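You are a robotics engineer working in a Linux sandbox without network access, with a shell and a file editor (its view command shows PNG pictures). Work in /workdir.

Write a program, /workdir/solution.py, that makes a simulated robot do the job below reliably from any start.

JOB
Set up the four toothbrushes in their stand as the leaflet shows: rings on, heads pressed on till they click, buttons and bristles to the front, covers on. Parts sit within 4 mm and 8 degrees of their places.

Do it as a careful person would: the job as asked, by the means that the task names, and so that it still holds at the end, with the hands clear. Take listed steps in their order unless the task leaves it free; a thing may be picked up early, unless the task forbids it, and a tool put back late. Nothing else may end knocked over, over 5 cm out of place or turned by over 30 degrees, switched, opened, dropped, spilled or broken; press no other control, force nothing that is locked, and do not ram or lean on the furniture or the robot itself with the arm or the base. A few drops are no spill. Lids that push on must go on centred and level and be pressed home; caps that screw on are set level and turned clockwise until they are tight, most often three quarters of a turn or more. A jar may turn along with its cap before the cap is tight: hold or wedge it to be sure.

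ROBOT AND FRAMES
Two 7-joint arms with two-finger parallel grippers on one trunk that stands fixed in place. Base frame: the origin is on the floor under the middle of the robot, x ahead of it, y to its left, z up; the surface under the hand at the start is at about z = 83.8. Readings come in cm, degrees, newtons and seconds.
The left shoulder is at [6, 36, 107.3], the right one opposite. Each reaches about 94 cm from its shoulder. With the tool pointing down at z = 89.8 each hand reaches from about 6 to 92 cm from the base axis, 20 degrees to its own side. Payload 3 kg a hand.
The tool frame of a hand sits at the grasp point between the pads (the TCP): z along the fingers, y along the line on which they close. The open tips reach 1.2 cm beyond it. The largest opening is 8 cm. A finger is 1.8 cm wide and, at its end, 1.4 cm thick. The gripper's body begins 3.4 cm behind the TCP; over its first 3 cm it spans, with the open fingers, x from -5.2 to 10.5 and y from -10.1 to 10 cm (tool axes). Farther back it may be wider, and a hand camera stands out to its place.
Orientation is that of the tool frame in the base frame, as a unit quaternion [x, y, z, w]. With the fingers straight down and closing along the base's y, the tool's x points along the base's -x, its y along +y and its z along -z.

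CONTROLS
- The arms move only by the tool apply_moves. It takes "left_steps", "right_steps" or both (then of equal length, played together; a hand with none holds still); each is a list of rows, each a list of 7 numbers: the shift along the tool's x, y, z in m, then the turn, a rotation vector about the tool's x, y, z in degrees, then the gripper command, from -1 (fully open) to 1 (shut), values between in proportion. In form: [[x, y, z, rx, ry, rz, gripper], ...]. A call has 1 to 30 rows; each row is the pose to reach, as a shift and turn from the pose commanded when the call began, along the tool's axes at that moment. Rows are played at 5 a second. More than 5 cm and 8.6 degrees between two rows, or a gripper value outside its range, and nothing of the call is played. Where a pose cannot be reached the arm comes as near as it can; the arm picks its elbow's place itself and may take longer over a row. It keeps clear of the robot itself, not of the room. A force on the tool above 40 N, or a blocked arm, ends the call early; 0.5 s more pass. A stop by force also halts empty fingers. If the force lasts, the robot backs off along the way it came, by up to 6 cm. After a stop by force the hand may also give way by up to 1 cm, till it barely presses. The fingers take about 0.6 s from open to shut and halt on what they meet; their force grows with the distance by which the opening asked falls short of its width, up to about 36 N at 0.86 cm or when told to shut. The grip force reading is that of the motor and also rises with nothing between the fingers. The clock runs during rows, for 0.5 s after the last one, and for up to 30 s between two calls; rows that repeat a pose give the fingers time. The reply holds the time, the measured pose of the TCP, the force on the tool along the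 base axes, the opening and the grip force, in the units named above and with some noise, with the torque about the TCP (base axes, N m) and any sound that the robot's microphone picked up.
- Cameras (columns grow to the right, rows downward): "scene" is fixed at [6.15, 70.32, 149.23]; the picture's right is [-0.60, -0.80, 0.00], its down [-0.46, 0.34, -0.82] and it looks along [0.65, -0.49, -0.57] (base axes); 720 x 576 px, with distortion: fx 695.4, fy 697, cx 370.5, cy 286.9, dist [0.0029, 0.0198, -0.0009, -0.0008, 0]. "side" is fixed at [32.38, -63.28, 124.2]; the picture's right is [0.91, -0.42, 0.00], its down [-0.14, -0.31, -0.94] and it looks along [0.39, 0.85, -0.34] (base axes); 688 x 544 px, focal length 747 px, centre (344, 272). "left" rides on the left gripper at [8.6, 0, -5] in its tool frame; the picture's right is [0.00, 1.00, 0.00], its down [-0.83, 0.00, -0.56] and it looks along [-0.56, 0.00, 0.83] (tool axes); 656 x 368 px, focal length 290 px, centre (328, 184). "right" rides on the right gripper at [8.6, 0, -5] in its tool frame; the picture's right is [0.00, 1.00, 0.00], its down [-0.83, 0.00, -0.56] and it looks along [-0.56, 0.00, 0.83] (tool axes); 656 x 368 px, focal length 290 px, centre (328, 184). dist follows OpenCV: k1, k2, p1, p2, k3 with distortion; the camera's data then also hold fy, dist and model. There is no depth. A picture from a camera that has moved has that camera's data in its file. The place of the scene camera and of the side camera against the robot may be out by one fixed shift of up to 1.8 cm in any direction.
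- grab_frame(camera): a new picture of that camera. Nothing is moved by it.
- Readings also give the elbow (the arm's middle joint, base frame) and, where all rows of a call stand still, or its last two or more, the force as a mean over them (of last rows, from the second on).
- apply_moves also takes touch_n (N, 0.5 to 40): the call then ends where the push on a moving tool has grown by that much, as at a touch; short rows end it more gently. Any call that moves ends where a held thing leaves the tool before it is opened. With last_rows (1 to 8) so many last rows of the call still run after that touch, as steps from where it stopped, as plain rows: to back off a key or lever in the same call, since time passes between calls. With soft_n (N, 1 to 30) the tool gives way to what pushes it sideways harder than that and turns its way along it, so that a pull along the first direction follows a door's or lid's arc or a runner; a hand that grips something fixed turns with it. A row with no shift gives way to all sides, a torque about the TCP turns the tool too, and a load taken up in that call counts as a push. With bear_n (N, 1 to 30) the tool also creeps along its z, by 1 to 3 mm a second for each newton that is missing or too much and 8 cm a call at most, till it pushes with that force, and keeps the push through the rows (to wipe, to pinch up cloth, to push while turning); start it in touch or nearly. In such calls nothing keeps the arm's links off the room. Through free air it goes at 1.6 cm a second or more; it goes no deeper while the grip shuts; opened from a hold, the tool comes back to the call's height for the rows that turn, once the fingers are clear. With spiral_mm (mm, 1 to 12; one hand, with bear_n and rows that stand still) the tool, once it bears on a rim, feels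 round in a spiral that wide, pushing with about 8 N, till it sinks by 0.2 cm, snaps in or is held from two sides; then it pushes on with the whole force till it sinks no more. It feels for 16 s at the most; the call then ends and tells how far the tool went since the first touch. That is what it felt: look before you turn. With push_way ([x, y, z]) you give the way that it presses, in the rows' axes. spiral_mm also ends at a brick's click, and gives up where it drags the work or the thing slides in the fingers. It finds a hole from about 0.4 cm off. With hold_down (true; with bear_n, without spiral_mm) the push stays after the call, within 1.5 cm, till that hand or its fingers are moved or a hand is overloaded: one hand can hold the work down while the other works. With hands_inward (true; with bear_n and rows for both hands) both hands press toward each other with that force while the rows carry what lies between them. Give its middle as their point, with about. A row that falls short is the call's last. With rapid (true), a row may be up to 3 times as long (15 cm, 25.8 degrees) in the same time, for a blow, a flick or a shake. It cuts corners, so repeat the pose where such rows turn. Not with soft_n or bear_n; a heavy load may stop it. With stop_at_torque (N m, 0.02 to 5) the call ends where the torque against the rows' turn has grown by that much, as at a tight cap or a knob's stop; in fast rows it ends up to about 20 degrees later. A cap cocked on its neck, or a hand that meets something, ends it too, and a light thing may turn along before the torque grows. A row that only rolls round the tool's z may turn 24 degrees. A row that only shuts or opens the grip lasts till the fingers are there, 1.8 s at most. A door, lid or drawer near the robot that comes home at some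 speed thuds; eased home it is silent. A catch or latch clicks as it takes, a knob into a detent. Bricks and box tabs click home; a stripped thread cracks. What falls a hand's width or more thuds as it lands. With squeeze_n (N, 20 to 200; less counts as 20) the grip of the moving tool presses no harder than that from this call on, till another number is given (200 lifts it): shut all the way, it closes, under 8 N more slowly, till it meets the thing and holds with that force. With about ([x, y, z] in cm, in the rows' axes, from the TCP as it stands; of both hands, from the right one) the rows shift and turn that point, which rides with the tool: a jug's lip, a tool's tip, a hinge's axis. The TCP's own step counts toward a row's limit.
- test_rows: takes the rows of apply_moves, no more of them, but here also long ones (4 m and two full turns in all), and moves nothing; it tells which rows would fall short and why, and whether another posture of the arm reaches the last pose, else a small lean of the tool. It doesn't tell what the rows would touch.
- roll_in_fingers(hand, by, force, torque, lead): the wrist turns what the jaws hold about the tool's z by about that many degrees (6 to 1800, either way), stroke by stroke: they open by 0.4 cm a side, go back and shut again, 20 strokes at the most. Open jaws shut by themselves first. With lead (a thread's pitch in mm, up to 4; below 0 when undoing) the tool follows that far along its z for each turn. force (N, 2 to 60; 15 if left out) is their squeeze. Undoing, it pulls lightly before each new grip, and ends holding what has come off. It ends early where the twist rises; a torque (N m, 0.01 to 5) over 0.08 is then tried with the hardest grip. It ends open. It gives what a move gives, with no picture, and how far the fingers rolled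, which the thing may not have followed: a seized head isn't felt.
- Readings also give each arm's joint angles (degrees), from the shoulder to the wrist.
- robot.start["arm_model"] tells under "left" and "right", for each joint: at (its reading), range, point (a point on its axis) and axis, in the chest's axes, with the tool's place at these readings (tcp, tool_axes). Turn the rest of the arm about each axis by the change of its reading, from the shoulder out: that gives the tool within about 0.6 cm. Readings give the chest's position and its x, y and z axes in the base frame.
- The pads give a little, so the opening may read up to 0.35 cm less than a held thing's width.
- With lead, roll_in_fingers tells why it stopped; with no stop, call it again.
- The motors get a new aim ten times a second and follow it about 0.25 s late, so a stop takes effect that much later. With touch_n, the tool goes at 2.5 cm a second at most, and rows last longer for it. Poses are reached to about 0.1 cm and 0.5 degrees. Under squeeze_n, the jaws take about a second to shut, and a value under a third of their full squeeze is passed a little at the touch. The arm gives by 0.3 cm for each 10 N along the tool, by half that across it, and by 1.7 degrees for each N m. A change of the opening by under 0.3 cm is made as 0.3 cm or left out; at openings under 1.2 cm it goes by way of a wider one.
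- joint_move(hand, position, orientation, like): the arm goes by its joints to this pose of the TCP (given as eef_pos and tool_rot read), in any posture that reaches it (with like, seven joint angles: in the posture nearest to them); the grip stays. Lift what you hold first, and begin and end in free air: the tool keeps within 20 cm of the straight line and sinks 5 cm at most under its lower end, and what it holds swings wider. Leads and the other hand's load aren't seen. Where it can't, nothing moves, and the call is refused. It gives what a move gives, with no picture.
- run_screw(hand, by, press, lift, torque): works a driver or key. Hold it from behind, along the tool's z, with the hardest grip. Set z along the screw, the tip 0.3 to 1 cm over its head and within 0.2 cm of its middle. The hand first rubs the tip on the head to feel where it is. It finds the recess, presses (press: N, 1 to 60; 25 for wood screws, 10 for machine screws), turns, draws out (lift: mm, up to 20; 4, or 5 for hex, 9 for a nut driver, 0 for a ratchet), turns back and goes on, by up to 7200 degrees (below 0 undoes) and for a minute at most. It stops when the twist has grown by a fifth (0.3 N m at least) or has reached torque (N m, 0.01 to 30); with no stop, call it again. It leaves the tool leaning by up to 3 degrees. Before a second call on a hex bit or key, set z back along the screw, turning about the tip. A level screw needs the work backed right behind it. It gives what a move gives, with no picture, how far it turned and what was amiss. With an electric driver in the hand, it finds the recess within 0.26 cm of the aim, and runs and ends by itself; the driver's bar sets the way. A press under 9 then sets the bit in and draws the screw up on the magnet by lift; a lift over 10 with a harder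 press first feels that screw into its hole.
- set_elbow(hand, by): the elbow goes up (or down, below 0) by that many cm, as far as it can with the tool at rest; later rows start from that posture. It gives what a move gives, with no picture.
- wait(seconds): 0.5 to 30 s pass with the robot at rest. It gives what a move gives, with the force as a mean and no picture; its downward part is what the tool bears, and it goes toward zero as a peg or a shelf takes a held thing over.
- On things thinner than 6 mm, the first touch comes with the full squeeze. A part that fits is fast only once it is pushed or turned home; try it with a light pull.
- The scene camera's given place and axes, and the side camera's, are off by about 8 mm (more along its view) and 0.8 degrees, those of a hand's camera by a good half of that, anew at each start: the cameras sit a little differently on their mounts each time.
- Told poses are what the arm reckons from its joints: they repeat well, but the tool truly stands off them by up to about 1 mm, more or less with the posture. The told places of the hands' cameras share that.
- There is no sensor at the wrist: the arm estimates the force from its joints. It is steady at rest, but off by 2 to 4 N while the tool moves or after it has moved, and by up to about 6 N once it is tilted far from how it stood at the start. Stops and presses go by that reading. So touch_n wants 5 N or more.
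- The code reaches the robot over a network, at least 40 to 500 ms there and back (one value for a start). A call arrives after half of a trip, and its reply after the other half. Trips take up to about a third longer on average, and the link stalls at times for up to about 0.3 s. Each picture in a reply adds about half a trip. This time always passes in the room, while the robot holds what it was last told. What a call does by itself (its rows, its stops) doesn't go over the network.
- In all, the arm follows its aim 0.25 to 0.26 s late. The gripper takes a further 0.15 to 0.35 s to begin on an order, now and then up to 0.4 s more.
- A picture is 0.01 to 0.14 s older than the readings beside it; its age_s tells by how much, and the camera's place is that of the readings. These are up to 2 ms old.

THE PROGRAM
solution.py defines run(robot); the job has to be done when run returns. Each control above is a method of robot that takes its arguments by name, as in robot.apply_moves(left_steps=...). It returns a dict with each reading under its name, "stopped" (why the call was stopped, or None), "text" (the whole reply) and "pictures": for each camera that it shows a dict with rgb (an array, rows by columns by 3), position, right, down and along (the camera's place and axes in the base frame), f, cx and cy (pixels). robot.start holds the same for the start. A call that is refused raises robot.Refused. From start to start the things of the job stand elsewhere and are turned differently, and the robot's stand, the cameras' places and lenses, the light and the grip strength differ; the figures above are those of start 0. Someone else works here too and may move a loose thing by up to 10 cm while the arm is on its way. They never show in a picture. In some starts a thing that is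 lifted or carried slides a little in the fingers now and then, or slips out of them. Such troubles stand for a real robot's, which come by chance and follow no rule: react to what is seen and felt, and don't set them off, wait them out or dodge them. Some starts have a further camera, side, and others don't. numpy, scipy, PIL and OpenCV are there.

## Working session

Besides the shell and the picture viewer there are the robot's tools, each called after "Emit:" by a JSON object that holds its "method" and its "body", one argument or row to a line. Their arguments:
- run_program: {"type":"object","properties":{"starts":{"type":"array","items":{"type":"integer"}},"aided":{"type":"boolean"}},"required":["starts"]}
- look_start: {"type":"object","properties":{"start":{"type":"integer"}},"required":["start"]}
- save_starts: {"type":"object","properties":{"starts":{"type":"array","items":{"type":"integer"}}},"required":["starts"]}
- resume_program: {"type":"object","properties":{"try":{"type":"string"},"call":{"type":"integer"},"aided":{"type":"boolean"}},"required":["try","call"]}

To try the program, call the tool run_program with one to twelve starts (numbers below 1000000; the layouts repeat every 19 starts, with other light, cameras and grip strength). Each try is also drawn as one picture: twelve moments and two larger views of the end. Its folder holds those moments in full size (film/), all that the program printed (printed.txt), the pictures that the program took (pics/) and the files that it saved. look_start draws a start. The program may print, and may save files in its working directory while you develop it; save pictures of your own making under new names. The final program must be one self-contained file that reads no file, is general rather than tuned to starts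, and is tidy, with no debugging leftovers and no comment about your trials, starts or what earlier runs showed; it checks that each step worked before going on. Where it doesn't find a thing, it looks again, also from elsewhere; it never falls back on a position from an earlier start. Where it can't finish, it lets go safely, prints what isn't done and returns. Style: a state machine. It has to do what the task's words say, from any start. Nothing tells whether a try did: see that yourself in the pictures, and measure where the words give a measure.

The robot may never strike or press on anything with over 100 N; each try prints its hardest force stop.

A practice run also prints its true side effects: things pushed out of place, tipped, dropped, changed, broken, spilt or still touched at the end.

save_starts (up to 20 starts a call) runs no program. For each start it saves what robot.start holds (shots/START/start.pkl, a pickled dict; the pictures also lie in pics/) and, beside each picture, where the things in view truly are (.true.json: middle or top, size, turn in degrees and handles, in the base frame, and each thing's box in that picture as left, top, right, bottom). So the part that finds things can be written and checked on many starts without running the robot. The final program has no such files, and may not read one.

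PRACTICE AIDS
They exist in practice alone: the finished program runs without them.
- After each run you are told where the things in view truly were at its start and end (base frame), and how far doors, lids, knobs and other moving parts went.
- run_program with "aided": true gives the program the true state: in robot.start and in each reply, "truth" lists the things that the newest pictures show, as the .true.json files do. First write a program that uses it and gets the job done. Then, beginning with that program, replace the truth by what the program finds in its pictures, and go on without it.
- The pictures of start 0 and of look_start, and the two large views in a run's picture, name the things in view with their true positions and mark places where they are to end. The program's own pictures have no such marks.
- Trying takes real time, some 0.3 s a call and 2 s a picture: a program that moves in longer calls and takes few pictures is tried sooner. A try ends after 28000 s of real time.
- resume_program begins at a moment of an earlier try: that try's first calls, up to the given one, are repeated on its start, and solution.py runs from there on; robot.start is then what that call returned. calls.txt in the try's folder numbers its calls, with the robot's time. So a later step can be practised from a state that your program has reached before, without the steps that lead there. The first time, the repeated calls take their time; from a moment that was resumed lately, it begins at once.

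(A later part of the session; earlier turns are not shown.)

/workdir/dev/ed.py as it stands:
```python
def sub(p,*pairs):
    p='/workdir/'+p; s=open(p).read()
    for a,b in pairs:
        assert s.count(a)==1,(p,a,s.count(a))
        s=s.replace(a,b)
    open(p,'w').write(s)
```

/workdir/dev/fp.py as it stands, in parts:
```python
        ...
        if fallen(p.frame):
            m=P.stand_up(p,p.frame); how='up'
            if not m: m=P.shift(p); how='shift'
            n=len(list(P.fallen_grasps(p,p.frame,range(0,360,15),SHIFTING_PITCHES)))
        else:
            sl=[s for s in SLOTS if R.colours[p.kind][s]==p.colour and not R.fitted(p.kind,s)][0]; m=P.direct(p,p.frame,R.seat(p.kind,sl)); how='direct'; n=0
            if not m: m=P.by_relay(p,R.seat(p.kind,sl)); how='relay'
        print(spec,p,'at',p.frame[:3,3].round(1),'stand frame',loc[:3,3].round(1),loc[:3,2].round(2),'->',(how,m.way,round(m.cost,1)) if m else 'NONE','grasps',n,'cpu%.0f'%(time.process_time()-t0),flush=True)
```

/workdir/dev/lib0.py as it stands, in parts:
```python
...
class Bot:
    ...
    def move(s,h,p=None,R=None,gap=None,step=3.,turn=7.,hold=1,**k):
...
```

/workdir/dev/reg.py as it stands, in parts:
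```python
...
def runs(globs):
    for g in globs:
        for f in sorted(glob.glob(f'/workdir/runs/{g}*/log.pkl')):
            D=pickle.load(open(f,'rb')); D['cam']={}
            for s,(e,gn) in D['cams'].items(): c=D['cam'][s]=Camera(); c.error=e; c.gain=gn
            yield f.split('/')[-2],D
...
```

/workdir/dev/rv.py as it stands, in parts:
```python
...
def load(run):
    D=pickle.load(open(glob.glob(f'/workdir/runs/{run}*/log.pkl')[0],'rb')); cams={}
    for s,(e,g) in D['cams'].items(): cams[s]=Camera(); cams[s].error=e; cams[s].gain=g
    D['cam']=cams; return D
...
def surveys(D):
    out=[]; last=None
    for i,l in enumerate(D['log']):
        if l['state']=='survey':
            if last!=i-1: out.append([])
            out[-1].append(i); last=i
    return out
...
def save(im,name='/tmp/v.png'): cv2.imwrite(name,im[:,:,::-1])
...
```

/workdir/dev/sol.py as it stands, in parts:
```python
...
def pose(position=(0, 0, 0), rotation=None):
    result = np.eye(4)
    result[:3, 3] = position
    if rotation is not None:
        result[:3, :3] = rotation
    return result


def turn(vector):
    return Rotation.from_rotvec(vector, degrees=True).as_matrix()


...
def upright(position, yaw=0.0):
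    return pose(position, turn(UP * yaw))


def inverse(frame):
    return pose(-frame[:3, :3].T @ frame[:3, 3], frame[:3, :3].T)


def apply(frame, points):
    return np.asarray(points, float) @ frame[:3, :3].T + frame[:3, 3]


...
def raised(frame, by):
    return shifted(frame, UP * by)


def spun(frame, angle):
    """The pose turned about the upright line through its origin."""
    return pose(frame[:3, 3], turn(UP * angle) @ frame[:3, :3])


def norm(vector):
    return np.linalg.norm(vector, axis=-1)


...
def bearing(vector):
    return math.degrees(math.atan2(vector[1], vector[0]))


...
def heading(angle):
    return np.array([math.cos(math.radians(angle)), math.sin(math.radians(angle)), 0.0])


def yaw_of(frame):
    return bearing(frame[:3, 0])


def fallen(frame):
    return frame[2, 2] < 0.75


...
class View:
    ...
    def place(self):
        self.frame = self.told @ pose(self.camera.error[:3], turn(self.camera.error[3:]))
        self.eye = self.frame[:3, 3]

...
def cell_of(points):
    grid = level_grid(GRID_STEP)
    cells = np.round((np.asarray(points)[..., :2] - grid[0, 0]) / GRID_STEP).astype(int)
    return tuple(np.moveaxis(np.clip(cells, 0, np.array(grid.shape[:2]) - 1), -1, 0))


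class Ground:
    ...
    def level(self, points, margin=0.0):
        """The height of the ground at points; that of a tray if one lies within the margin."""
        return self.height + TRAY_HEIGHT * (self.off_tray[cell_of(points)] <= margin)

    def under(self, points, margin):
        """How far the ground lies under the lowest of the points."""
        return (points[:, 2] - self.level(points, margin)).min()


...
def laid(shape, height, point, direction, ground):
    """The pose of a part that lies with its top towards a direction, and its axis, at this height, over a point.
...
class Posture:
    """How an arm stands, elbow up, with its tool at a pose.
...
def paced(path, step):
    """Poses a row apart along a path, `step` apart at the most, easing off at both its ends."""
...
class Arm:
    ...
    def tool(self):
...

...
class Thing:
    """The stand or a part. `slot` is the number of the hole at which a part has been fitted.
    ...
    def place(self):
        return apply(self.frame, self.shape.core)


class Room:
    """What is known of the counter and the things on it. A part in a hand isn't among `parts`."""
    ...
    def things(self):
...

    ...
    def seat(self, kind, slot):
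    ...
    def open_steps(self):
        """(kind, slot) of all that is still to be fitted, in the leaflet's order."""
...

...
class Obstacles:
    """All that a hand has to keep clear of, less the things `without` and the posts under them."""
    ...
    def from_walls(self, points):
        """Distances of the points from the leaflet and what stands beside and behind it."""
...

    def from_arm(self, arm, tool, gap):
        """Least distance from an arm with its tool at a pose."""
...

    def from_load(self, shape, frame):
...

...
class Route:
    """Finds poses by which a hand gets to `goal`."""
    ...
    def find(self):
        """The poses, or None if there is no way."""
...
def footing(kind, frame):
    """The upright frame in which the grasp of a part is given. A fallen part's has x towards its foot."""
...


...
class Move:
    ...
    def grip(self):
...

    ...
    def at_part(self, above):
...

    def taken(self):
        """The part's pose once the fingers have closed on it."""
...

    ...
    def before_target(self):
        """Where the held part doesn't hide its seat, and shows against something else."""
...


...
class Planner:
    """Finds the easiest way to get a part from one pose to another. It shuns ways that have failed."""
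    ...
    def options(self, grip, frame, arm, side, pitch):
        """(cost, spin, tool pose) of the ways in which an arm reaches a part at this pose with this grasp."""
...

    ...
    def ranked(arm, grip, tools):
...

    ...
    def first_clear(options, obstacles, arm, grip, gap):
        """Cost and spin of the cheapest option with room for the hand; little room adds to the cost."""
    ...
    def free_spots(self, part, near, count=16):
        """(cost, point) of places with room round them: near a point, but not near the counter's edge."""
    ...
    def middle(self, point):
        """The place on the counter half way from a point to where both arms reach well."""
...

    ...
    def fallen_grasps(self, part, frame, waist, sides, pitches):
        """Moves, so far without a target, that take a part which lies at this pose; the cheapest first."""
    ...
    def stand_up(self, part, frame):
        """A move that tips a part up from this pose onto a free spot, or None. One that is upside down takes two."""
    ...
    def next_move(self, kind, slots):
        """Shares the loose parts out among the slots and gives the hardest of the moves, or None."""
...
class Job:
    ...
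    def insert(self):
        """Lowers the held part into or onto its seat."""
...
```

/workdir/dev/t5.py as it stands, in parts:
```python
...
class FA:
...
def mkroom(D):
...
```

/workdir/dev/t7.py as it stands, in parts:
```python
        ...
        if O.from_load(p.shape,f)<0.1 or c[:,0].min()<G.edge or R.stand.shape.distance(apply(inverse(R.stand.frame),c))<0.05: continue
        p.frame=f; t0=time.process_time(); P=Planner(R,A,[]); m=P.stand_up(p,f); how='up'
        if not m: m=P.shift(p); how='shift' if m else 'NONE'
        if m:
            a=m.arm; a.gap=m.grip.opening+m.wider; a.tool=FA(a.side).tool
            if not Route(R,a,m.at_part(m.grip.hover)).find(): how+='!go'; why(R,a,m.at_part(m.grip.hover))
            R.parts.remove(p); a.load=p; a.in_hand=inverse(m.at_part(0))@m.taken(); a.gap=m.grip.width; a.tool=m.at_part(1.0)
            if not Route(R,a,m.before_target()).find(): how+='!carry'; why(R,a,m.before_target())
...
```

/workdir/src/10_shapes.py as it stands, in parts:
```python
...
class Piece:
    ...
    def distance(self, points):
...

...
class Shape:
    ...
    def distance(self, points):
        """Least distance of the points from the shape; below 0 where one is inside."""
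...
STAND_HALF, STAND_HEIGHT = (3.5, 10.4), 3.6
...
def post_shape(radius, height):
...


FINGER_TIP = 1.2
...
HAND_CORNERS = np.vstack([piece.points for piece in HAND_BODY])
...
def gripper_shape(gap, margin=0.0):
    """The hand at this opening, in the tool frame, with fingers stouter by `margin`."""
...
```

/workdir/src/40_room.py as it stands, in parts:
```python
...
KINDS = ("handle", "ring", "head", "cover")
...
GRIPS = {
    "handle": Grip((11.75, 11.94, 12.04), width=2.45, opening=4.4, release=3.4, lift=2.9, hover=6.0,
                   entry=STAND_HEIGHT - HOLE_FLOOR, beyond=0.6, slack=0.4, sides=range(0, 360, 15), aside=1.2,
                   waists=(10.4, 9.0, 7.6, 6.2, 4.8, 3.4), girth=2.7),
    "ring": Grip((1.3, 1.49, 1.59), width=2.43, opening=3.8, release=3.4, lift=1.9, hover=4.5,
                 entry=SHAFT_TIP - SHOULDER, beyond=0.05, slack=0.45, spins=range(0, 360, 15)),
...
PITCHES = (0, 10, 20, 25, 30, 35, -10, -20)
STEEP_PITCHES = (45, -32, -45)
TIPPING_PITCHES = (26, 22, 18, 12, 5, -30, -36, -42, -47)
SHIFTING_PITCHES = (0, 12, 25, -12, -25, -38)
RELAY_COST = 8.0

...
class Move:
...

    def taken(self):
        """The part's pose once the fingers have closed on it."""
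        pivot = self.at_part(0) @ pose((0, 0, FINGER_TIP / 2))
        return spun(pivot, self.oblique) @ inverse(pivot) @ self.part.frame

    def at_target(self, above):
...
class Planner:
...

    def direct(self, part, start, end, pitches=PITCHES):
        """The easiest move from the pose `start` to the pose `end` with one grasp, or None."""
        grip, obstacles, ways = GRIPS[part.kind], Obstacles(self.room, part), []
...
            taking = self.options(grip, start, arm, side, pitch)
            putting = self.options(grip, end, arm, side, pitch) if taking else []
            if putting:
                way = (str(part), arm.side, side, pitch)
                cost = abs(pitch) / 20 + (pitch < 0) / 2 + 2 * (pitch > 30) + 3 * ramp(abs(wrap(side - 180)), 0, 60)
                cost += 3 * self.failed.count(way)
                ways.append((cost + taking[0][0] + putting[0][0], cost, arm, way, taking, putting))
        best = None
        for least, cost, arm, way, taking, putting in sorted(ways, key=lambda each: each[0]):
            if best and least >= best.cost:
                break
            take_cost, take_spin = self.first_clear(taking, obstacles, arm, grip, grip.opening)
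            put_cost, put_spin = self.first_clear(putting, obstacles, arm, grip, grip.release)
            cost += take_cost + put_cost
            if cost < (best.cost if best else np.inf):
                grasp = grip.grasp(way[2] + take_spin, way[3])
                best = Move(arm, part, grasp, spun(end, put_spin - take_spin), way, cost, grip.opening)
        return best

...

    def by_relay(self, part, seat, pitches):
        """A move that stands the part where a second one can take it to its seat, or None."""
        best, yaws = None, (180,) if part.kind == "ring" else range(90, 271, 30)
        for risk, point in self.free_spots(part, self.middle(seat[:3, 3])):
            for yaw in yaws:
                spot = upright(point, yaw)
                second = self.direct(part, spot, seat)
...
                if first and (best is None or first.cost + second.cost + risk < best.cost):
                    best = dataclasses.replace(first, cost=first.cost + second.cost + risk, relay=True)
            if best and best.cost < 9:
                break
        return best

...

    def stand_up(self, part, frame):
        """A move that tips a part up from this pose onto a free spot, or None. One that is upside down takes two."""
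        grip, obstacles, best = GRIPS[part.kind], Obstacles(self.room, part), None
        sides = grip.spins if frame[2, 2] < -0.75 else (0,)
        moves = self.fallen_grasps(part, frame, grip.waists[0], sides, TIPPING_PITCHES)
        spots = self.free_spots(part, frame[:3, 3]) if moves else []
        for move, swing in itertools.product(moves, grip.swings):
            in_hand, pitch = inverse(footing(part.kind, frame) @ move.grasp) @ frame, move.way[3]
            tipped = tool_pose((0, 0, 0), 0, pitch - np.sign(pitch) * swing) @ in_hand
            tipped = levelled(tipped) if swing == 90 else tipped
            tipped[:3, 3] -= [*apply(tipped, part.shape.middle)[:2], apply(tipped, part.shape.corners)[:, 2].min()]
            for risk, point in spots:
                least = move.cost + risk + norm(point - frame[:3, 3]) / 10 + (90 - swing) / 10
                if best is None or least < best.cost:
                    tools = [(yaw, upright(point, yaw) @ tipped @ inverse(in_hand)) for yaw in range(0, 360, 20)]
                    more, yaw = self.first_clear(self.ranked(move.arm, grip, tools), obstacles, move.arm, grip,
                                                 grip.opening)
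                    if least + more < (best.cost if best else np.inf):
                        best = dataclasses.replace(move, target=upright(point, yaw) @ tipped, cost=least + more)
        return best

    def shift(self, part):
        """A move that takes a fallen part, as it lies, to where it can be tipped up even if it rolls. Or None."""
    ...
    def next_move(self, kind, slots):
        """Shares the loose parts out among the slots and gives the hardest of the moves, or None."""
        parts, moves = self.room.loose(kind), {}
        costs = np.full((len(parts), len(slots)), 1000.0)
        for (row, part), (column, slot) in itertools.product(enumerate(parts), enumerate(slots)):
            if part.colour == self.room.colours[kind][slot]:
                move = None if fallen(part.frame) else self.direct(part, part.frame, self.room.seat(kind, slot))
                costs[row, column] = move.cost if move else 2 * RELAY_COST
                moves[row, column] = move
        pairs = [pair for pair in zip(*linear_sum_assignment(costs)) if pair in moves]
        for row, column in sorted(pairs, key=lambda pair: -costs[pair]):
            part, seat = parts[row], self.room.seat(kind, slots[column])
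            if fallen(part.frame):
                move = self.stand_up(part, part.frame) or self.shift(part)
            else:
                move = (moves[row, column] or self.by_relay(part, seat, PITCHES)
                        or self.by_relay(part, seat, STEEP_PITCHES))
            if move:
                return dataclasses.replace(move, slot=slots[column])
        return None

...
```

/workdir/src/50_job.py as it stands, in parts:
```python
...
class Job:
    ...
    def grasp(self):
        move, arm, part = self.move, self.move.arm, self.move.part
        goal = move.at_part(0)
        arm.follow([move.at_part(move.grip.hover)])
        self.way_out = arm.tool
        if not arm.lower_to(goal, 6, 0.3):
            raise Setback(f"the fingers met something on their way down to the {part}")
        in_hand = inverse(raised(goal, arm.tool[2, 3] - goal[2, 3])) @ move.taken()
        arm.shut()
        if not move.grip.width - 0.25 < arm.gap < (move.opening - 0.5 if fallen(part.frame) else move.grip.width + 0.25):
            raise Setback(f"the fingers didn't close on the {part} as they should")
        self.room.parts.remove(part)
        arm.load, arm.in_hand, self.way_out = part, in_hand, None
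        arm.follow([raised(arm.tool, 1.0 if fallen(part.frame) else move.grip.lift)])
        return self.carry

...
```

```bash
cd /workdir && export OMP_NUM_THREADS=1 && sed -i 's/m=P.by_relay(p,R.seat(p.kind,sl)); how/m=P.by_relay(p,R.seat(p.kind,sl),PITCHES) or P.by_relay(p,R.seat(p.kind,sl),STEEP_PITCHES); how/; s/n=len(list(P.fallen_grasps(p,p.frame,range(0,360,15),SHIFTING_PITCHES)))/n=0/' dev/fp.py && (KIND=ring python3 dev/fp.py 029_start43:59 029_start46:142 029_start43:138 > /tmp/o1 2>&1 & (python3 dev/fp.py 029_start38:37 029_start46:27) > /tmp/o2 2>&1; wait; cat /tmp/o1 /tmp/o2); sed -n 255,275p runs/029_start41/dev.txt | cut -c1-200; python3 - <<'E'
import sys; sys.path.insert(0,'/workdir/dev')
from reg import *
D=load('029_start41')
for S in surveys(D)[-4:]:
    print(S[0],len(S),{(tuple(t['centre']),t['tilt']) for i in S for t in D['log'][i]['truth'] if 'head' in t['name']},[(k,s) for k,c,f,s in D['log'][S[0]]['things'] if s is not None])
E
```

```text
029_start43:59 yellow ring at [71.6 36.5 87.4] stand frame [ 1.1 -9.8  3.6] [0. 0. 1.] -> NONE grasps 0 cpu144
029_start43:59 red ring at [67.3 46.2 84.7] stand frame [  2.1 -20.4   0.9] [-0. -0.  1.] -> ('direct', ('red ring', 'left', 180, 0), np.float64(1.2)) grasps 0 cpu1
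missing []
029_start46:142 yellow ring at [66.6 28.3 83.8] stand frame [  2.1 -13.8   0. ] [ 0. -0.  1.] -> NONE grasps 0 cpu137
Traceback (most recent call last):
  File "/workdir/dev/fp.py", line 23, in <module>
    sl=[s for s in SLOTS if R.colours[p.kind][s]==p.colour and not R.fitted(p.kind,s)][0]; m=P.direct(p,p.frame,R.seat(p.kind,sl)); how='direct'; n=0
                                                                                                                ~~~~~~^^^^^^^^^^^
  File "/workdir/dev/sol.py", line 1315, in seat
    base = self.base(kind, slot).frame
           ^^^^^^^^^^^^^^^^^^^^^^^^^^^
AttributeError: 'NoneType' object has no attribute 'frame'
029_start38:37 purple handle at [70.2 53.3 86. ] stand frame [ 16.  -27.6   2.2] [-0.56  0.83 -0.01] -> NONE grasps 0 cpu3
missing []
029_start46:27 purple handle at [73.2 42.7 86. ] stand frame [ -9.1 -24.9   2.2] [ 0.55  0.84 -0.02] -> NONE grasps 0 cpu7
    sight_fitted #221 orange ring s 0.96/26 own 0.96 b 0.00 d [0.09 0.02 0.01] 0 err [ 0.04  0.01 -0.03] -0 lean 0.0/0
    sight_fitted #221 green ring s 0.75/24 own 0.75 b 0.00 d [-0.04 -0.   -0.  ] 0 err [ 0.04 -0.05 -0.04] 0 lean 0.0/0
    sight_fitted #221 red ring s 0.91/25 own 0.91 b 0.00 d [ 0.01  0.2  -0.01] -0 err [-0.07 -0.02 -0.05] -0 lean 0.0/0
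    sight_fitted #221 head s 0.87/83 own 1.00 b 0.00 d [ 0.01  0.18 -0.  ] 1 err [ 0.06 -0.02 -0.01] 1 lean 0.1/0
    sight_fitted #221 cover s 0.92/52 own 0.92 b 0.00 d [ 0.05  0.15 -0.06] 0 err [ 0.07 -0.02 -0.11] -0 lean 0.1/0
    sight_fitted #221 head s 0.90/92 own 1.00 b 0.00 d [-0.13  0.18  0.04] 0 err [0.   0.02 0.03] 1 lean 0.4/1
    sight_fitted #221 cover s 0.92/52 own 0.92 b 0.00 d [ 0.05  0.15 -0.06] 0 err [ 0.07 -0.02 -0.11] -0 lean 0.1/0
== call 733 t=1925 cpu=481 cover at [ 61.83 -26.73  84.54] -> 2  left side 0 pitch 30 cost 3.1
    sight_loose #222 cover d [ 0.01 -0.15 -0.02] -0 err [-0.06 -0.08 -0.03] 0 lean 0.1/0
      play t=1950.4 {'touch_n': 6} n=13 at [ 61.87 -26.9   87.01] left [ 0.03 -0.02  0.  ] F [2.  0.1 1.7] gap 3.8 heard '' 
    sight_held #223 cover s 0.96/91 d [ 0.03 -0.06  0.05] [-0.05 -0.16  0.  ] err [-0.02 -0.11 -0.03] -0 lean 0.4/0
    sight_fitted #223 head s 0.90/168 own 0.98 b 0.00 d [-0.1   0.03 -0.01] 1 err [ 0.05 -0.15 -0.02] 1 lean 0.7/1
      play t=1969.7 {'touch_n': 6} n=9 at [ 71.97   9.35 104.93] left [0.03 0.02 0.05] F [1.2 0.7 2.6] gap 2.24 heard '' 
    sight_fitted #224 cover s 0.88/96 own 0.88 b 0.00 d [ 0.05  0.06 -0.1 ] 2 err [ 0.12 -0.17 -0.15] 2 lean 0.1/0
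== call 751 t=1972 cpu=483 cover at [65.9  -7.67 84.56] -> 0  left side 0 pitch 0 cost 0.4
    sight_loose #225 cover d [-0.06 -0.15 -0.01] -0 err [-0.16 -0.12 -0.  ] -1 lean 0.3/0
      play t=1982.0 {'touch_n': 6} n=13 at [65.8  -7.82 86.75] left [-0.03 -0.    0.  ] F [ 0.1 -0.6  0.3] gap 3.83 heard '' 
    sight_held #226 cover s 0.74/57 d [ 0.05 -0.05 -0.03] [-0.15  0.06  0.  ] err [-0.03 -0.08 -0.04] 0 lean 0.5/0
    sight_fitted #226 head s 0.92/95 own 1.00 b 0.00 d [-0.03  0.07 -0.03] 1 err [ 0.01 -0.13 -0.03] 0 lean 0.1/0
      play t=2002.3 {'touch_n': 6} n=9 at [ 73.84  19.26 104.71] left [ 0.01 -0.01  0.06] F [-0.4  0.   2. ] gap 2.24 heard '' 
    sight_fitted #227 cover s 0.88/82 own 0.88 b 0.00 d [ 0.01 -0.01 -0.06] 1 err [-0.01 -0.19 -0.11] 1 lean 0.1/0
143 12 {((74.8, -8.7, 88.2), 0), ((73.4, -21.7, 88.2), 0), ((74.1, -15.3, 88.2), 0)} [('handle', 1), ('handle', 2), ('handle', 0)]
174 12 {((74.8, -8.7, 88.2), 0), ((73.2, 14.4, 101.1), 0), ((74.2, 19.3, 101.1), 0)} [('handle', 1), ('handle', 2), ('handle', 0), ('ring', 2), ('ring', 1), ('ring', 0), ('head', 0), ('head', 1)]
197 24 {((72.2, 9.4, 101.1), 1), ((73.2, 14.4, 101.1), 0), ((74.2, 19.3, 101.1), 0)} [('handle', 1), ('handle', 2), ('handle', 0), ('ring', 2), ('ring', 1), ('ring', 0), ('head', 0), ('head', 1), ('head', 2), ('cover', 1)]
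228 24 {((73.2, 14.4, 101.1), 0), ((74.2, 19.3, 101.1), 0), ((72.2, 9.4, 101.1), 0)} [('handle', 1), ('handle', 2), ('handle', 0), ('ring', 2), ('ring', 1), ('ring', 0), ('head', 0), ('head', 1), ('head', 2), ('cover', 1), ('cover', 2), ('cover', 0)]
```

```bash
cd /workdir && export OMP_NUM_THREADS=1 && cat > dev/wy.py <<'E'
"""why no grasp: wy.py RUN:idx kind"""
import sys; sys.path.insert(0,'/workdir/dev')
from t5 import *
def room_of(spec):
    run,i0=spec.split(':'); R=Room(); st=pickle.load(open(f'/tmp/room_{run}_{i0}.pkl','rb')); vars(R.ground).update(st['g']); R.backdrop=st['b']; R.posts=[(post_shape(a,b),fr) for a,b,fr in st['posts']]
    for k,c,fr,s in st['t']:
        if k=='stand': R.stand=Thing(k,c,fr)
        else: R.parts.append(Thing(k,c,fr,s))
    return R
def terms(self,arm,tool,gap):
    posture, hand, ground = Posture(arm.shoulder, tool), gripper_shape(round(gap, 1)), self.room.ground
    near, corners = self.points[norm(self.points - apply(tool, (0, 0, -5))) < 15], apply(tool, hand.corners)
    loc=apply(inverse(tool), near); d=[p.distance(loc).min() for p in hand.pieces]; k=int(np.argmin(d))
    return dict(piece=k,hand=round(d[k],2),pt=near[hand.pieces[k].distance(loc).argmin()].round(1),arm=round(posture.distance(self.points[::12]) - 1,1),wall=round(self.from_walls(corners).min() - 1,1),gr=round(ground.under(corners, 0.4) + 0.35,2),body=round(ground.under(apply(tool, HAND_CORNERS), 2.5) - 0.4,2))
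if __name__=='__main__':
    R=room_of(sys.argv[1]); p=[p for p in R.parts if p.slot is None and str(p)==sys.argv[2]][0]; A=[FA('left'),FA('right')]; P=Planner(R,A,[]); rec=[]
    fa=Obstacles.from_arm
    def spy(self,arm,tool,gap):
        r=fa(self,arm,tool,gap)
        if tool[2,3]<p.frame[2,3]+2.2: rec.append((r,self,arm,tool,gap))
        return r
    Obstacles.from_arm=spy; g=GRIPS[p.kind]
    if fallen(p.frame):
        for w in g.waists: P.fallen_grasps(p,p.frame,w,range(0,360,15),SHIFTING_PITCHES)
    else:
        O=Obstacles(R,p)
        for a,pitch in itertools.product(A,PITCHES+STEEP_PITCHES):
            for c,s,t in P.options(g,p.frame,a,180,pitch): O.from_arm(a,t,g.opening)
    for r,O,a,t,gap in sorted(rec,key=lambda x:-x[0])[:5]: print('%.2f'%r,a.side,t[:3,3].round(1),'az',round(bearing(t[:3,1])-90),'pitch',round(math.degrees(math.acos(-t[2,2]))*np.sign(t[:3,2]@heading(bearing(t[:3,1])-90))),'gap %.1f'%gap,*[f'{k} {v}' for k,v in terms(O,a,t,gap).items()])
    print([(str(t),t.frame[:2,3].round(1).tolist()) for t in R.things() if norm((t.place-p.place)[:2])<10 and t is not p],[f[:2,3].round(1).tolist() for s,f in R.posts if norm(f[:2,3]-p.place[:2])<9])
E
python3 dev/wy.py 029_start38:37 "purple handle"; python3 dev/wy.py 029_start46:142 "yellow ring"; python3 dev/wy.py 029_start43:59 "yellow ring"; python3 dev/wy.py 029_start43:138 head
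```

```text
0.55 left [70.3 49.9 87.4] az -90 pitch 12 gap 3.8 piece 3 hand 0.55 pt [74.  48.2 86.2] arm 14.4 wall 2.5 gr 1.81 body 4.55
0.55 left [70.3 49.9 87.4] az -270 pitch -12 gap 3.8 piece 0 hand 0.55 pt [74.  48.2 86.2] arm 14.4 wall 2.5 gr 1.81 body 5.29
0.54 left [70.3 49.9 87.4] az -270 pitch 0 gap 3.8 piece 0 hand 0.54 pt [74.1 51.3 85.8] arm 11.5 wall 2.5 gr 1.97 body 5.82
0.54 left [70.3 49.9 87.4] az -90 pitch 0 gap 3.8 piece 3 hand 0.54 pt [74.1 51.3 85.8] arm 11.5 wall 2.5 gr 1.97 body 5.82
0.53 left [70.3 44.3 87.4] az -105 pitch 12 gap 4.4 piece 3 hand 0.53 pt [73.6 44.8 86.6] arm 10.6 wall 2.0 gr 1.81 body 4.55
[('yellow ring', [65.9, 55.5]), ('red ring', [66.3, 42.3]), ('orange ring', [66.1, 48.9])] [[74.3, 46.4], [74.4, 39.9], [74.1, 53.1], [65.3, 46.3], [65.1, 52.9]]
-0.10 left [66.6 28.3 85.4] az 68 pitch -20 gap 3.8 piece 1 hand -0.1 pt [69.9 28.1 85.9] arm 2.6 wall 8.5 gr 0.47 body 2.71
-0.22 left [66.6 28.3 85.3] az 83 pitch -10 gap 3.8 piece 6 hand -0.22 pt [76.3 31.8 94.2] arm 4.5 wall 9.3 gr 0.47 body 3.25
-0.22 left [66.6 28.3 85.3] az -97 pitch 10 gap 3.8 piece 6 hand -0.22 pt [76.3 31.8 94.2] arm 4.5 wall 9.3 gr 0.47 body 2.75
-0.31 right [66.6 28.3 85.4] az -172 pitch -45 gap 3.8 piece 4 hand -0.28 pt [66.5 24.7 87. ] arm 10.1 wall 14.8 gr -0.31 body 0.64
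-0.32 right [66.6 28.3 85.4] az -157 pitch -45 gap 3.8 piece 4 hand -0.32 pt [66.7 24.1 86.6] arm 9.1 wall 14.2 gr -0.31 body 0.65
[('teal handle', [70.8, 23.2])] [[67.5, 34.0]]
-0.01 left [71.6 36.5 89. ] az -50 pitch 45 gap 3.8 piece 8 hand 0.09 pt [66.4 45.4 85. ] arm 10.0 wall 8.2 gr 0.74 body -0.01
-0.01 left [71.6 36.5 89. ] az -35 pitch 45 gap 3.8 piece 0 hand 0.1 pt [70.  33.8 87.4] arm 10.5 wall 10.0 gr 0.74 body -0.01
-0.30 left [71.6 36.5 89. ] az -50 pitch 35 gap 3.8 piece 7 hand -0.3 pt [72.5 35.6 95.7] arm 9.0 wall 7.7 gr 2.56 body 1.81
-0.32 left [71.6 36.5 89. ] az 55 pitch -45 gap 3.8 piece 1 hand -0.32 pt [74.5 35.1 90. ] arm 8.0 wall 2.5 gr 4.09 body 3.47
-0.33 left [71.6 36.5 89. ] az -260 pitch -32 gap 3.8 piece 8 hand -0.33 pt [73.3 34.4 99.6] arm 8.2 wall 5.7 gr 4.08 body 5.0
[('stand', [75.8, 27.5]), ('black handle', [75.0, 29.9]), ('teal handle', [73.3, 34.6])] []
[('cover', [70.7, 10.5]), ('head', [74.0, 19.2])] [[79.7, 9.6], [70.7, 10.6]]
```

```bash
cd /workdir && export OMP_NUM_THREADS=1 && sed -i 's/p=\[p for p in R.parts if p.slot is None and str(p)==sys.argv\[2\]\]\[0\]/p=[p for p in R.parts if p.slot is None and str(p)==sys.argv[2]][-1]/' dev/wy.py && python3 dev/wy.py 029_start43:138 head; cat > /tmp/c.py <<'E'
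import sys; sys.path.insert(0,'/workdir/dev')
from wy import *
R=room_of('029_start38:37'); p=[p for p in R.parts if fallen(p.frame)][0]; A=[FA('left'),FA('right')]; P=Planner(R,A,[]); g=GRIPS['handle']
print(R.ground.edge,R.backdrop,[(round(r,1),s.round(1).tolist()) for r,s in P.free_spots(p,P.middle(p.place))])
for w in g.waists: print(w,[(m.way[1:],round(m.cost,1)) for m in P.fallen_grasps(p,p.frame,w,range(0,360,15),SHIFTING_PITCHES)][:4],[(m.way[1:],round(m.cost,1)) for m in P.fallen_grasps(p,p.frame,w,(0,),TIPPING_PITCHES)])
E
python3 /tmp/c.py | sed 's/np.float64//g'
```

```text
0.58 left [73.4 14.6 86.2] az -83 pitch -12 gap 3.4 piece 3 hand 0.58 pt [75.7 16.5 85.4] arm 6.2 wall 3.4 gr 0.61 body 4.09
0.46 left [73.  14.5 86.2] az 37 pitch 25 gap 5.8 piece 6 hand 0.46 pt [78.5  9.1 91.1] arm 9.1 wall 7.3 gr 0.5 body 0.89
0.46 right [73.  14.5 86.2] az 37 pitch 25 gap 5.8 piece 6 hand 0.46 pt [78.5  9.1 91.1] arm 8.5 wall 7.3 gr 0.5 body 0.89
0.44 left [72.8 14.3 86.2] az -143 pitch -38 gap 5.8 piece 6 hand 0.44 pt [71.5  9.7 87.1] arm 10.3 wall 7.9 gr 0.47 body 1.49
-0.11 left [72.9 14.2 86.2] az -128 pitch -38 gap 4.3 piece 6 hand -0.11 pt [78.5  9.1 91.1] arm 9.3 wall 6.5 gr 0.47 body 1.49
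[('purple handle', [78.3, 20.4]), ('orange ring', [78.3, 20.4]), ('head', [79.7, 9.6]), ('cover', [70.7, 10.5]), ('cover', [70.0, 4.0])] [[79.7, 9.6], [70.7, 10.6]]
55.656738368630315 (array([-0.864,  0.008,  0.503]), (27.424439343071416)) [((0.0), [74.0, 18.0, 83.8]), ((0.0), [74.0, 14.0, 83.8]), ((0.0), [74.0, 10.0, 83.8]), ((0.6), [71.0, 12.0, 83.8]), ((0.6), [71.0, 36.0, 83.8]), ((1.6), [67.0, 32.0, 83.8]), ((2.2), [65.0, 29.0, 83.8]), ((2.7), [63.0, 26.0, 83.8]), ((0.6), [71.0, 8.0, 83.8]), ((1.6), [67.0, 36.0, 83.8]), ((3.2), [61.0, 23.0, 83.8]), ((2.7), [63.0, 32.0, 83.8]), ((1.6), [67.0, 8.0, 83.8]), ((3.2), [61.0, 29.0, 83.8]), ((3.7), [59.0, 26.0, 83.8]), ((0.4), [72.0, -2.0, 84.6])]
10.4 [] []
9.0 [(('left', 345, 0), (2.5)), (('left', 165, 0), (2.7)), (('left', 165, -12), (2.8)), (('left', 345, 12), (2.9))] []
7.6 [] []
6.2 [] []
4.8 [] []
3.4 [] []
```

```bash
cd /workdir && export OMP_NUM_THREADS=1 && cat > /tmp/c.py <<'E'
import sys; sys.path.insert(0,'/workdir/dev')
from wy import *
R=room_of('029_start38:37'); p=part=[p for p in R.parts if fallen(p.frame)][0]; A=[FA('left'),FA('right')]; self=P=Planner(R,A,[]); grip=g=GRIPS['handle']
moves=P.fallen_grasps(p,p.frame,9.0,range(0,360,15),SHIFTING_PITCHES); ground=R.ground; obstacles=Obstacles(R,p); C=collections.Counter()
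lying= inverse(footing(part.kind, part.frame)) @ part.frame
for (_, point), yaw in itertools.product(self.free_spots(part, self.middle(part.place)), range(0, 360, 30)):
    target = upright(point, yaw) @ lying
    corners = apply(target, part.shape.corners)
    target[2, 3] -= ground.under(corners, 0)
    if np.ptp(ground.level(corners, 1.0)) > 0: C['tray']+=1; continue
    if corners[:, 0].min() < ground.edge + 3: C['edge']+=1; continue
    if obstacles.from_load(part.shape, raised(target, 2)) < 1: C['obst']+=1; continue
    ok=any(self.first_clear(self.ranked(move.arm, grip, [(0, target @ inverse(move.taken()) @ move.at_part(0))]), obstacles, move.arm, grip, grip.opening)[0] < np.inf for move in moves)
    n=len(P.fallen_grasps(p,target,10.4,(0,),TIPPING_PITCHES)); up=bool(P.stand_up(p,target))
    C[ok,n>0,up]+=1
    if n: print(point,yaw,ok,n,up)
print(C,len(moves))
im=np.dstack([ground.bare>2,ground.bare>0,ground.off_tray==0]).astype(np.uint8)*200
for q in obstacles.points: im[cell_of(q)]=255
save(cv2.resize(im[::-1,::-1],None,fx=2,fy=2))
E
python3 /tmp/c.py | sed 's/np.float64//g'
```

```text
Counter({'tray': 72, 'obst': 55, 'edge': 52, (False, False, False): 12, (True, False, False): 1}) 8
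```

View /tmp/v.png

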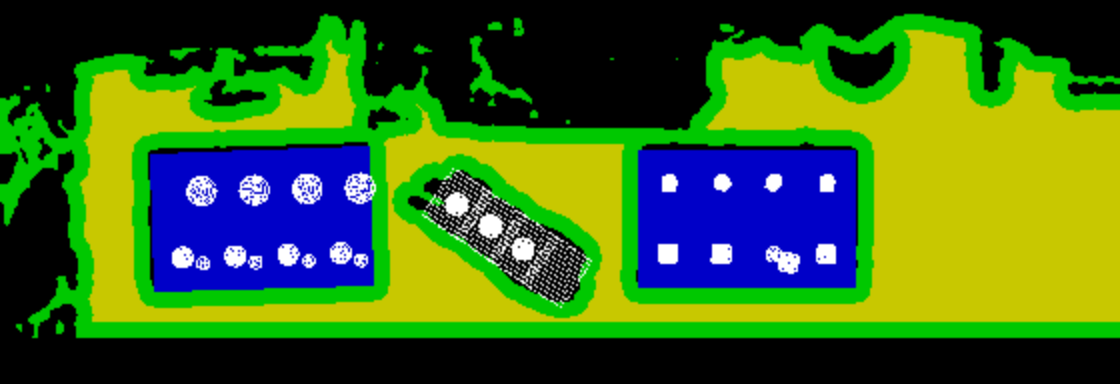

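```bash
cd /workdir && cat dev/lg.sh; sed -n 18,50p runs/029_start38/dev.txt | cut -c1-230; cat dev/drop3.py; cat dev/drops3.txt
```

```text
#!/bin/bash
# lg.sh RUN [from to]: short log
grep -v "TOUCH\|touch_n': 6} n=1\|^  recover\|^  survey\|^  inspect" /workdir/runs/$1*/dev.txt | sed 's/ \+/ /g; s/cpu=[0-9]* //; s/take_stock \(#[0-9]*\) missing \(\[[^]]*\]\) st.*he\[[^F]*TRUE/stock \1 \2 .. TRUE/' | cut -c1-${W:-210} | sed -n "${2:-1},${3:-999}p"
== call 59 t=154 cpu=38 pink handle at [74.35 39.86 84.62] -> 2  left side 0 pitch 0 cost 1.1
    sight_loose #18 pink handle d [-0.04 -0.05 -0.  ] -4 err [-0.19  0.01  0.06] -2 lean 0.0/0
      play t=163.1 {'touch_n': 6} n=17 at [74.27 39.83 96.36] left [-0.04  0.02 -0.  ] F [-1.5 -0.9  0.6] gap 4.44 heard '' 
    sight_held #19 pink handle s 0.81/217 d [ 0.05 -0.05  0.02] [-0.08 -0.08  1.47] err [-0.17  0.06  0.05] -0 lean 0.3/0
    sight_fitted #19 stand s 0.79/367 own 0.72 b 0.00 d [ 0.03  0.   -0.02] 0 err [-0.05  0.09 -0.02] 0 lean 0.1/0
      play t=180.6 {'touch_n': 6} n=12 at [66.77 19.51 96.46] left [0.05 0.07 0.45] F [-1.4 -0.8 -0.7] gap 2.44 heard '' row 12 (left hand): TOUCH
    sight_fitted #20 pink handle s 0.90/178 own 0.92 b 1.00 d [0.06 0.04 0.01] -1 err [-0.11  0.07  0.06] -1 lean 0.2/0
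== call 73 t=183 cpu=39 purple handle at [74.09 53.08 84.63] -> 3  left side 0 pitch 0 cost 1.2
    sight_loose #21 purple handle d [ 0.01 -0.05 -0.01] -0 err [-0.11  0.03  0.07] -1 lean 0.1/0
      play t=194.9 {'touch_n': 6} n=17 at [74.01 52.99 96.41] left [-0.07 -0.05  0.04] F [-1.2 -1.   0.4] gap 4.44 heard '' 
    DROP purple handle from [70.   45.34 85.05]
  recover
  survey
    take_stock #33 missing [] ha[69.2 47.  86. ]106F TRUE handle[71.3 39.8 85.9]/91
  inspect
    sight_fitted #34 stand s 0.75/214 own 0.69 b 0.00 d [ 0.09  0.01 -0.02] 0 err [ 0.03  0.09 -0.02] 0 lean 0.0/0
    sight_fitted #34 black handle s 0.90/101 own 0.92 b 0.64 d [-0.01  0.03 -0.07] -4 err [-0.01  0.08 -0.02] -4 lean 0.2/0
    sight_fitted #34 teal handle s 0.85/78 own 0.91 b 0.50 d [ 0.07  0.01 -0.03] -0 err [0.11 0.1  0.02] -0 lean 0.1/0
    sight_fitted #34 pink handle s 0.94/109 own 0.98 b 0.79 d [ 0.04 -0.01 -0.  ] -3 err [-0.01  0.08  0.05] -4 lean 0.0/0
== call 115 t=286 cpu=70 purple handle at [69.16 46.98 86.02] -> 3 [70.   53.4  86.14] left side -15 pitch 0 FALLEN obl -15.0 to lean 91 cost 3.2
    sight_loose #35 purple handle d [ 0.07 -0.04 -0.01] -0 err [-0.08 -0.03 -0.01] -92 lean 90.9/91
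      play t=307.4 {'touch_n': 6} n=18 at [72.09 36.93 86.25] left [ 0.08  0.01 -0.01] F [-0.4  0.8 -0.1] gap 4.47 heard '' 
    sight_held #36 purple handle s 0.65/143 d [-0.1   0.03  0.08] [-0.04 -0.12  0.23] err [-0.09  0.13  0.07] -92 lean 90.8/90
  put_down
      play t=315.9 {'touch_n': 5} n=4 at [70.09 42.98 86.62] left [0.03 0.01 0.88] F [-1.  -0.8 -1. ] gap 2.42 heard '' row 3 (left hand): TOUCH
  survey
    take_stock #48 missing [] ha[70.3 53.3 86. ]90F TRUE handle[70.4 45.8 85.9]/90
  !! choose Setback('no handle that is still needed was found within reach')
  recover
  survey
    take_stock #60 missing [] ha[70.3 53.3 86. ]90F TRUE handle[70.4 45.8 85.9]/90
  inspect
    sight_fitted #61 stand s 0.77/213 own 0.72 b 0.00 d [ 0.12 -0.01 -0.  ] -0 err [ 0.03  0.07 -0.  ] 0 lean 0.0/0
# dev: open the fingers in mid-carry on purpose, to practise the recovery
_PLAN = {}; _SEEN = collections.Counter()
_carry = Job.carry
def _carry3(self):
    m, arm = self.move, self.move.arm
    if not _PLAN:
        rng = np.random.default_rng(int(abs(self.robot.start["left_eef_pos"][0]) * 1000 + self.robot.start["pictures"]["scene"]["rgb"].sum() % 9973) if "pictures" in self.robot.start else 0)
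        for kind, count in eval(open("/workdir/dev/drops3.txt").read()).items():
            for n in rng.choice(4, count, replace=False): _PLAN[kind, int(n) + 1] = round(float(rng.uniform(0.08, 0.95)), 2)
        _say("PLAN", _PLAN)
    if not fallen(m.part.frame) and not getattr(m.part, "counted", 0):
        m.part.counted = 1; _SEEN[m.part.kind] += 1
        share = _PLAN.get((m.part.kind, _SEEN[m.part.kind]))
        if share:
            path = Route(self.room, arm, m.before_target()).find()
            poses = paced([arm.tool, *path], 1.1 if m.part.kind == "handle" else 1.8); n = int(share * len(poses))
            while n > 24:
                arm.play(poses[:20]); poses, n = poses[20:], n - 20
            rows = arm.rows(poses[:n + 4])
            for r in rows[arm.side + "_steps"][max(0, n - 2):]: r[6] = 1 - (arm.gap + 1.0) / 4
            _say("    DROP", m.part, "from", (poses[n] @ arm.in_hand)[:3, 3])
            arm.readings.update(self.robot.apply_moves(**rows), heard=""); arm.load = None; arm.shut()
            raise Setback(f"the {m.part} was dropped on purpose")
    return _carry(self)
Job.carry = _carry3
MOST_SETBACKS = 16
{"handle":1,"ring":1,"head":1,"cover":1}
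```

```bash
cd /workdir && export OMP_NUM_THREADS=1 && python3 - <<'E'
import sys,re; sys.path.insert(0,'/workdir/dev')
from ed import sub
sub('src/40_room.py',
('STEEP_PITCHES = (45, -32, -45)','STEEP_PITCHES = (39, 43, -32, -45)'),
('opening=3.8, release=3.4, lift=1.9','opening=3.8, release=3.3, lift=1.9'),
('''    def taken(self):
        """The part's pose once the fingers have closed on it."""
        pivot = self.at_part(0) @ pose((0, 0, FINGER_TIP / 2))
        return spun(pivot, self.oblique) @ inverse(pivot) @ self.part.frame
''','''    def in_hand(self, frame):
        """The part's pose in the hand, once the fingers have closed on it at the pose `frame`."""
        return inverse(spun(footing(self.part.kind, frame) @ self.grasp, -self.oblique)) @ frame
'''),
('''    def direct(self, part, start, end, pitches=PITCHES):
        """The easiest move from the pose `start` to the pose `end` with one grasp, or None."""
        grip, obstacles, ways = GRIPS[part.kind], Obstacles(self.room, part), []
        for arm, side, pitch in itertools.product(self.arms, grip.sides, pitches):
''','''    def direct(self, part, start, end, cramped=False):
        """The easiest move from the pose `start` to the pose `end` with one grasp, or None.

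        In a `cramped` place the fingers open less and the hand may lean further.
        """
        grip, obstacles, ways = GRIPS[part.kind], Obstacles(self.room, part), []
        opening = grip.release if cramped else grip.opening
        for arm, side, pitch in itertools.product(self.arms, grip.sides, PITCHES + STEEP_PITCHES * cramped):
'''),
('''            take_cost, take_spin = self.first_clear(taking, obstacles, arm, grip, grip.opening)
            put_cost, put_spin = self.first_clear(putting, obstacles, arm, grip, grip.release)
            cost += take_cost + put_cost
''','''            key = (part, start.tobytes(), way, opening)
            if key not in self.known:
                self.known[key] = self.first_clear(taking, obstacles, arm, grip, opening)
            take_cost, take_spin = self.known[key]
            put_cost, put_spin = self.first_clear(putting if take_cost < np.inf else [], obstacles, arm, grip, grip.release)
            cost += take_cost + put_cost
'''),
('way, cost, grip.opening)','way, cost, opening)'),
('def by_relay(self, part, seat, pitches):','def by_relay(self, part, seat, cramped=False):'),
('''                second = self.direct(part, spot, seat)
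                first = second and self.direct(part, part.frame, spot, pitches)
                if first and (''','''                first = self.direct(part, part.frame, spot, cramped)
                second = first and self.direct(part, spot, seat)
                if second and ('''),
('''                move = (moves[row, column] or self.by_relay(part, seat, PITCHES)
                        or self.by_relay(part, seat, STEEP_PITCHES))
''','''                move = moves[row, column] or self.by_relay(part, seat) or self.by_relay(part, seat, cramped=True)
'''),
('''    def stand_up(self, part, frame):
        """A move that tips a part up from this pose onto a free spot, or None. One that is upside down takes two."""
        grip, obstacles, best = GRIPS[part.kind], Obstacles(self.room, part), None
        sides = grip.spins if frame[2, 2] < -0.75 else (0,)
        moves = self.fallen_grasps(part, frame, grip.waists[0], sides, TIPPING_PITCHES)
''','''    def stand_up(self, part, frame, slants=(0,)):
        """A move that tips a part up from this pose onto a free spot, or None. One that is upside down takes two."""
        grip, obstacles, best = GRIPS[part.kind], Obstacles(self.room, part), None
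        sides = [spin + slant for spin in (grip.spins if frame[2, 2] < -0.75 else (0,)) for slant in slants]
        moves = self.fallen_grasps(part, frame, grip.waists[0], sides, TIPPING_PITCHES)
'''),
('inverse(footing(part.kind, frame) @ move.grasp) @ frame, move.way[3]','move.in_hand(frame), move.way[3]'),
('target @ inverse(move.taken()) @ move.at_part(0))','target @ inverse(move.in_hand(part.frame)))'),
('move = self.stand_up(part, part.frame) or self.shift(part)','move = self.stand_up(part, part.frame, SLANTS) or self.shift(part)'),
('RELAY_COST = 8.0','SLANTS = (0, 12, -12, 24, -24)\nRELAY_COST = 8.0'),
)
sub('src/50_job.py',('@ move.taken()','@ goal @ move.in_hand(part.frame)'))
E
python3 dev/build.py; sed -i 's/m=P.by_relay(p,R.seat(p.kind,sl),PITCHES) or P.by_relay(p,R.seat(p.kind,sl),STEEP_PITCHES)/m=P.by_relay(p,R.seat(p.kind,sl)) or P.by_relay(p,R.seat(p.kind,sl),True)/; s/P.stand_up(p,p.frame)/P.stand_up(p,p.frame,SLANTS)/' dev/fp.py
sed -i 's/m=P.stand_up(p,f)/m=P.stand_up(p,f,SLANTS)/; s/m.grip.opening+m.wider/m.opening/; s/inverse(m.at_part(0))@m.taken()/m.in_hand(f)/' dev/t7.py
(KIND=ring python3 dev/fp.py 029_start43:59 029_start46:142 > /tmp/o1 2>&1 & (python3 dev/fp.py 029_start38:22 029_start46:27 029_start43:138) > /tmp/o2 2>&1; wait; cat /tmp/o1 /tmp/o2)
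```

```text
029_start43:59 yellow ring at [71.6 36.5 87.4] stand frame [ 1.1 -9.8  3.6] [0. 0. 1.] -> NONE grasps 0 cpu10
029_start43:59 red ring at [67.3 46.2 84.7] stand frame [  2.1 -20.4   0.9] [-0. -0.  1.] -> ('direct', ('red ring', 'left', 180, 0), np.float64(1.3)) grasps 0 cpu1
029_start46:142 yellow ring at [66.6 28.3 83.8] stand frame [  2.1 -13.8   0. ] [ 0. -0.  1.] -> NONE grasps 0 cpu9
Traceback (most recent call last):
  File "/workdir/dev/fp.py", line 23, in <module>
    sl=[s for s in SLOTS if R.colours[p.kind][s]==p.colour and not R.fitted(p.kind,s)][0]; m=P.direct(p,p.frame,R.seat(p.kind,sl)); how='direct'; n=0
                                                                                                                ~~~~~~^^^^^^^^^^^
  File "/workdir/dev/sol.py", line 1315, in seat
    base = self.base(kind, slot).frame
           ^^^^^^^^^^^^^^^^^^^^^^^^^^^
AttributeError: 'NoneType' object has no attribute 'frame'
missing []
029_start38:22 purple handle at [69.2 47.  86. ] stand frame [ 13.4 -21.7   2.2] [-0.76  0.65 -0.02] -> ('shift', ('purple handle', 'left', 165, 0), np.float64(3.2)) grasps 0 cpu3
029_start46:27 purple handle at [73.2 42.7 86. ] stand frame [ -9.1 -24.9   2.2] [ 0.55  0.84 -0.02] -> NONE grasps 0 cpu8
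029_start43:138 head at [74.  19.2 84.7] stand frame [4.3 7.3 0.9] [0.45 0.89 0.11] -> ('shift', ('head', 'left', 15, -12), np.float64(2.4)) grasps 0 cpu5
```

```bash
cd /workdir && export OMP_NUM_THREADS=1 && cat > dev/t9.py <<'E'
"""offline: can parts dropped along the real carry path be got again: t9.py kinds n runs"""
import sys; sys.path.insert(0,'/workdir/dev')
from wy import *
kinds,n=sys.argv[1].split(','),int(sys.argv[2]); rng=np.random.default_rng(2); tot=collections.Counter(); CASES=[]
def rest(R,p,fr):
    G=R.ground; h=G.under(apply(fr,p.shape.corners),0); k=p.kind
    for _ in range(60):
        pl=fr[:2,3]+rng.normal(size=2)*(0.3+0.22*h); yaw=rng.uniform(0,360)
        loc=apply(inverse(R.stand.frame),[*pl,0]); top=(abs(loc[:2])<STAND_HALF).all(); z=G.height+3.6 if top else G.level(pl)
        if k=='ring' or k=='cover' and (h<2.5 or rng.random()<.17) or k=='handle' and h<.8 and rng.random()<.5: f=upright([*pl,z],yaw if h>2 else yaw_of(fr))
        elif k=='cover':
            f=upright([*pl,0],yaw)@pose(rotation=[turn((180,0,0)),turn((0,90,0))][rng.random()<.8])@pose(-p.shape.middle); f=raised(f,z-apply(f,p.shape.corners)[:,2].min())
        else:
            pl=pl+heading(yaw)[:2]*p.shape.middle[2]*(1 if h<3 else 0); f=laid(p.shape,p.shape.middle[2],[*pl,G.height],yaw,G)@upright((0,0,0),rng.uniform(0,360)); f=raised(f,-G.under(apply(f,p.shape.corners),0))
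        c=apply(f,p.shape.corners)
        if apply(f,p.shape.middle)[0]<G.edge: return None
        O=Obstacles(R,p); near=O.points[O.points[:,2]>c[:,2].min()+.05]
        if p.shape.distance(apply(inverse(f),near))<0.02 or O.from_walls(c).min()<0 or G.under(c,0)<-.05 or R.stand.shape.distance(apply(inverse(R.stand.frame),c))<-.02: continue
        return f
for name,D in runs(sys.argv[3:]):
    R=mkroom(D); A=[FA('left'),FA('right')]; out=[]
    while R.open_steps():
        kind=R.open_steps()[0][0]; m=Planner(R,A,[]).next_move(kind,[sl for k,sl in R.open_steps() if k==kind]); a=m.arm; p=m.part; g=m.grip; home=p.frame
        if kind in kinds:
            R.parts.remove(p); a.load=p; a.in_hand=m.in_hand(p.frame); a.gap=g.width; a.tool=m.at_part(g.lift)
            r=Route(R,a,m.before_target()).find(); PP=paced([a.tool,*r],1.1 if kind=='handle' else 1.8); a.load=None; R.parts.append(p)
            for _ in range(n):
                f=rest(R,p,PP[rng.integers(len(PP))]@a.in_hand)
                if f is None: tot[kind,'floor']+=1; continue
                p.frame=f; P=Planner(R,A,[]); seat=R.seat(kind,m.slot); t0=time.process_time()
                if fallen(f): how='up' if P.stand_up(p,f,SLANTS) else 'shift' if P.shift(p) else 'NONE'
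                else: how='direct' if P.direct(p,f,seat) else 'relay' if P.by_relay(p,seat) else 'cramped' if P.by_relay(p,seat,True) else 'NONE'
                tot[kind,how]+=1; loc=inverse(R.stand.frame)@f; mid=apply(loc,p.shape.middle)
                if how=='NONE':
                    out.append(f"{kind[:2]}({mid[0]:.1f},{mid[1]:.1f},{mid[2]:.1f})"+(f"F{bearing(loc[:3,2])%180:.0f}" if fallen(f) else ''))
                    pickle.dump(dict(g=vars(R.ground),b=R.backdrop,t=[(t.kind,t.colour,t.frame,t.slot) for t in R.things()],posts=[(float(s.corners[:,:2].max().round(3)),float(s.corners[:,2].max().round(3)),fr) for s,fr in R.posts]),open(f'/tmp/room_{name}_{1000+len(out)+100*KINDS.index(kind)}.pkl','wb'))
        p.frame=m.target.copy()
        if not m.relay: p.frame=R.seat(*m.step); p.slot=m.slot
        if all(KINDS.index(k)<KINDS.index(kind) for k in kinds): break
    print(name,' '.join(out),flush=True)
print(sorted(tot.items()))
E
(timeout 560 python3 dev/t9.py ring 3 027 > /tmp/o1 2>&1 & timeout 560 python3 dev/t9.py head 2 027 > /tmp/o2 2>&1; wait; cat /tmp/o1 /tmp/o2)
```

```text
027_start19 ri(1.9,-0.4,4.0) ri(2.7,-1.8,4.0)
027_start20 ri(-3.4,3.7,4.0)
027_start21 
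027_start22 ri(3.0,6.6,4.0) ri(-3.1,2.4,4.0) ri(-5.4,-3.6,0.4) ri(1.0,-11.9,0.4)
027_start23 ri(-3.2,0.8,4.0) ri(-2.8,1.0,4.0) ri(2.9,-2.1,4.0)
027_start24 ri(-2.7,-0.8,4.0) ri(2.2,-0.9,4.0)
027_start25 ri(-6.4,-7.8,0.4) ri(2.4,-5.5,4.0)
027_start19 he(-8.9,-2.4,1.0)F33 he(5.6,-2.6,1.1)F100
027_start20 he(-5.6,-9.6,1.4)F85
027_start21 
027_start22 he(5.1,1.3,1.1)F93 he(-6.9,4.4,1.1)F99
```

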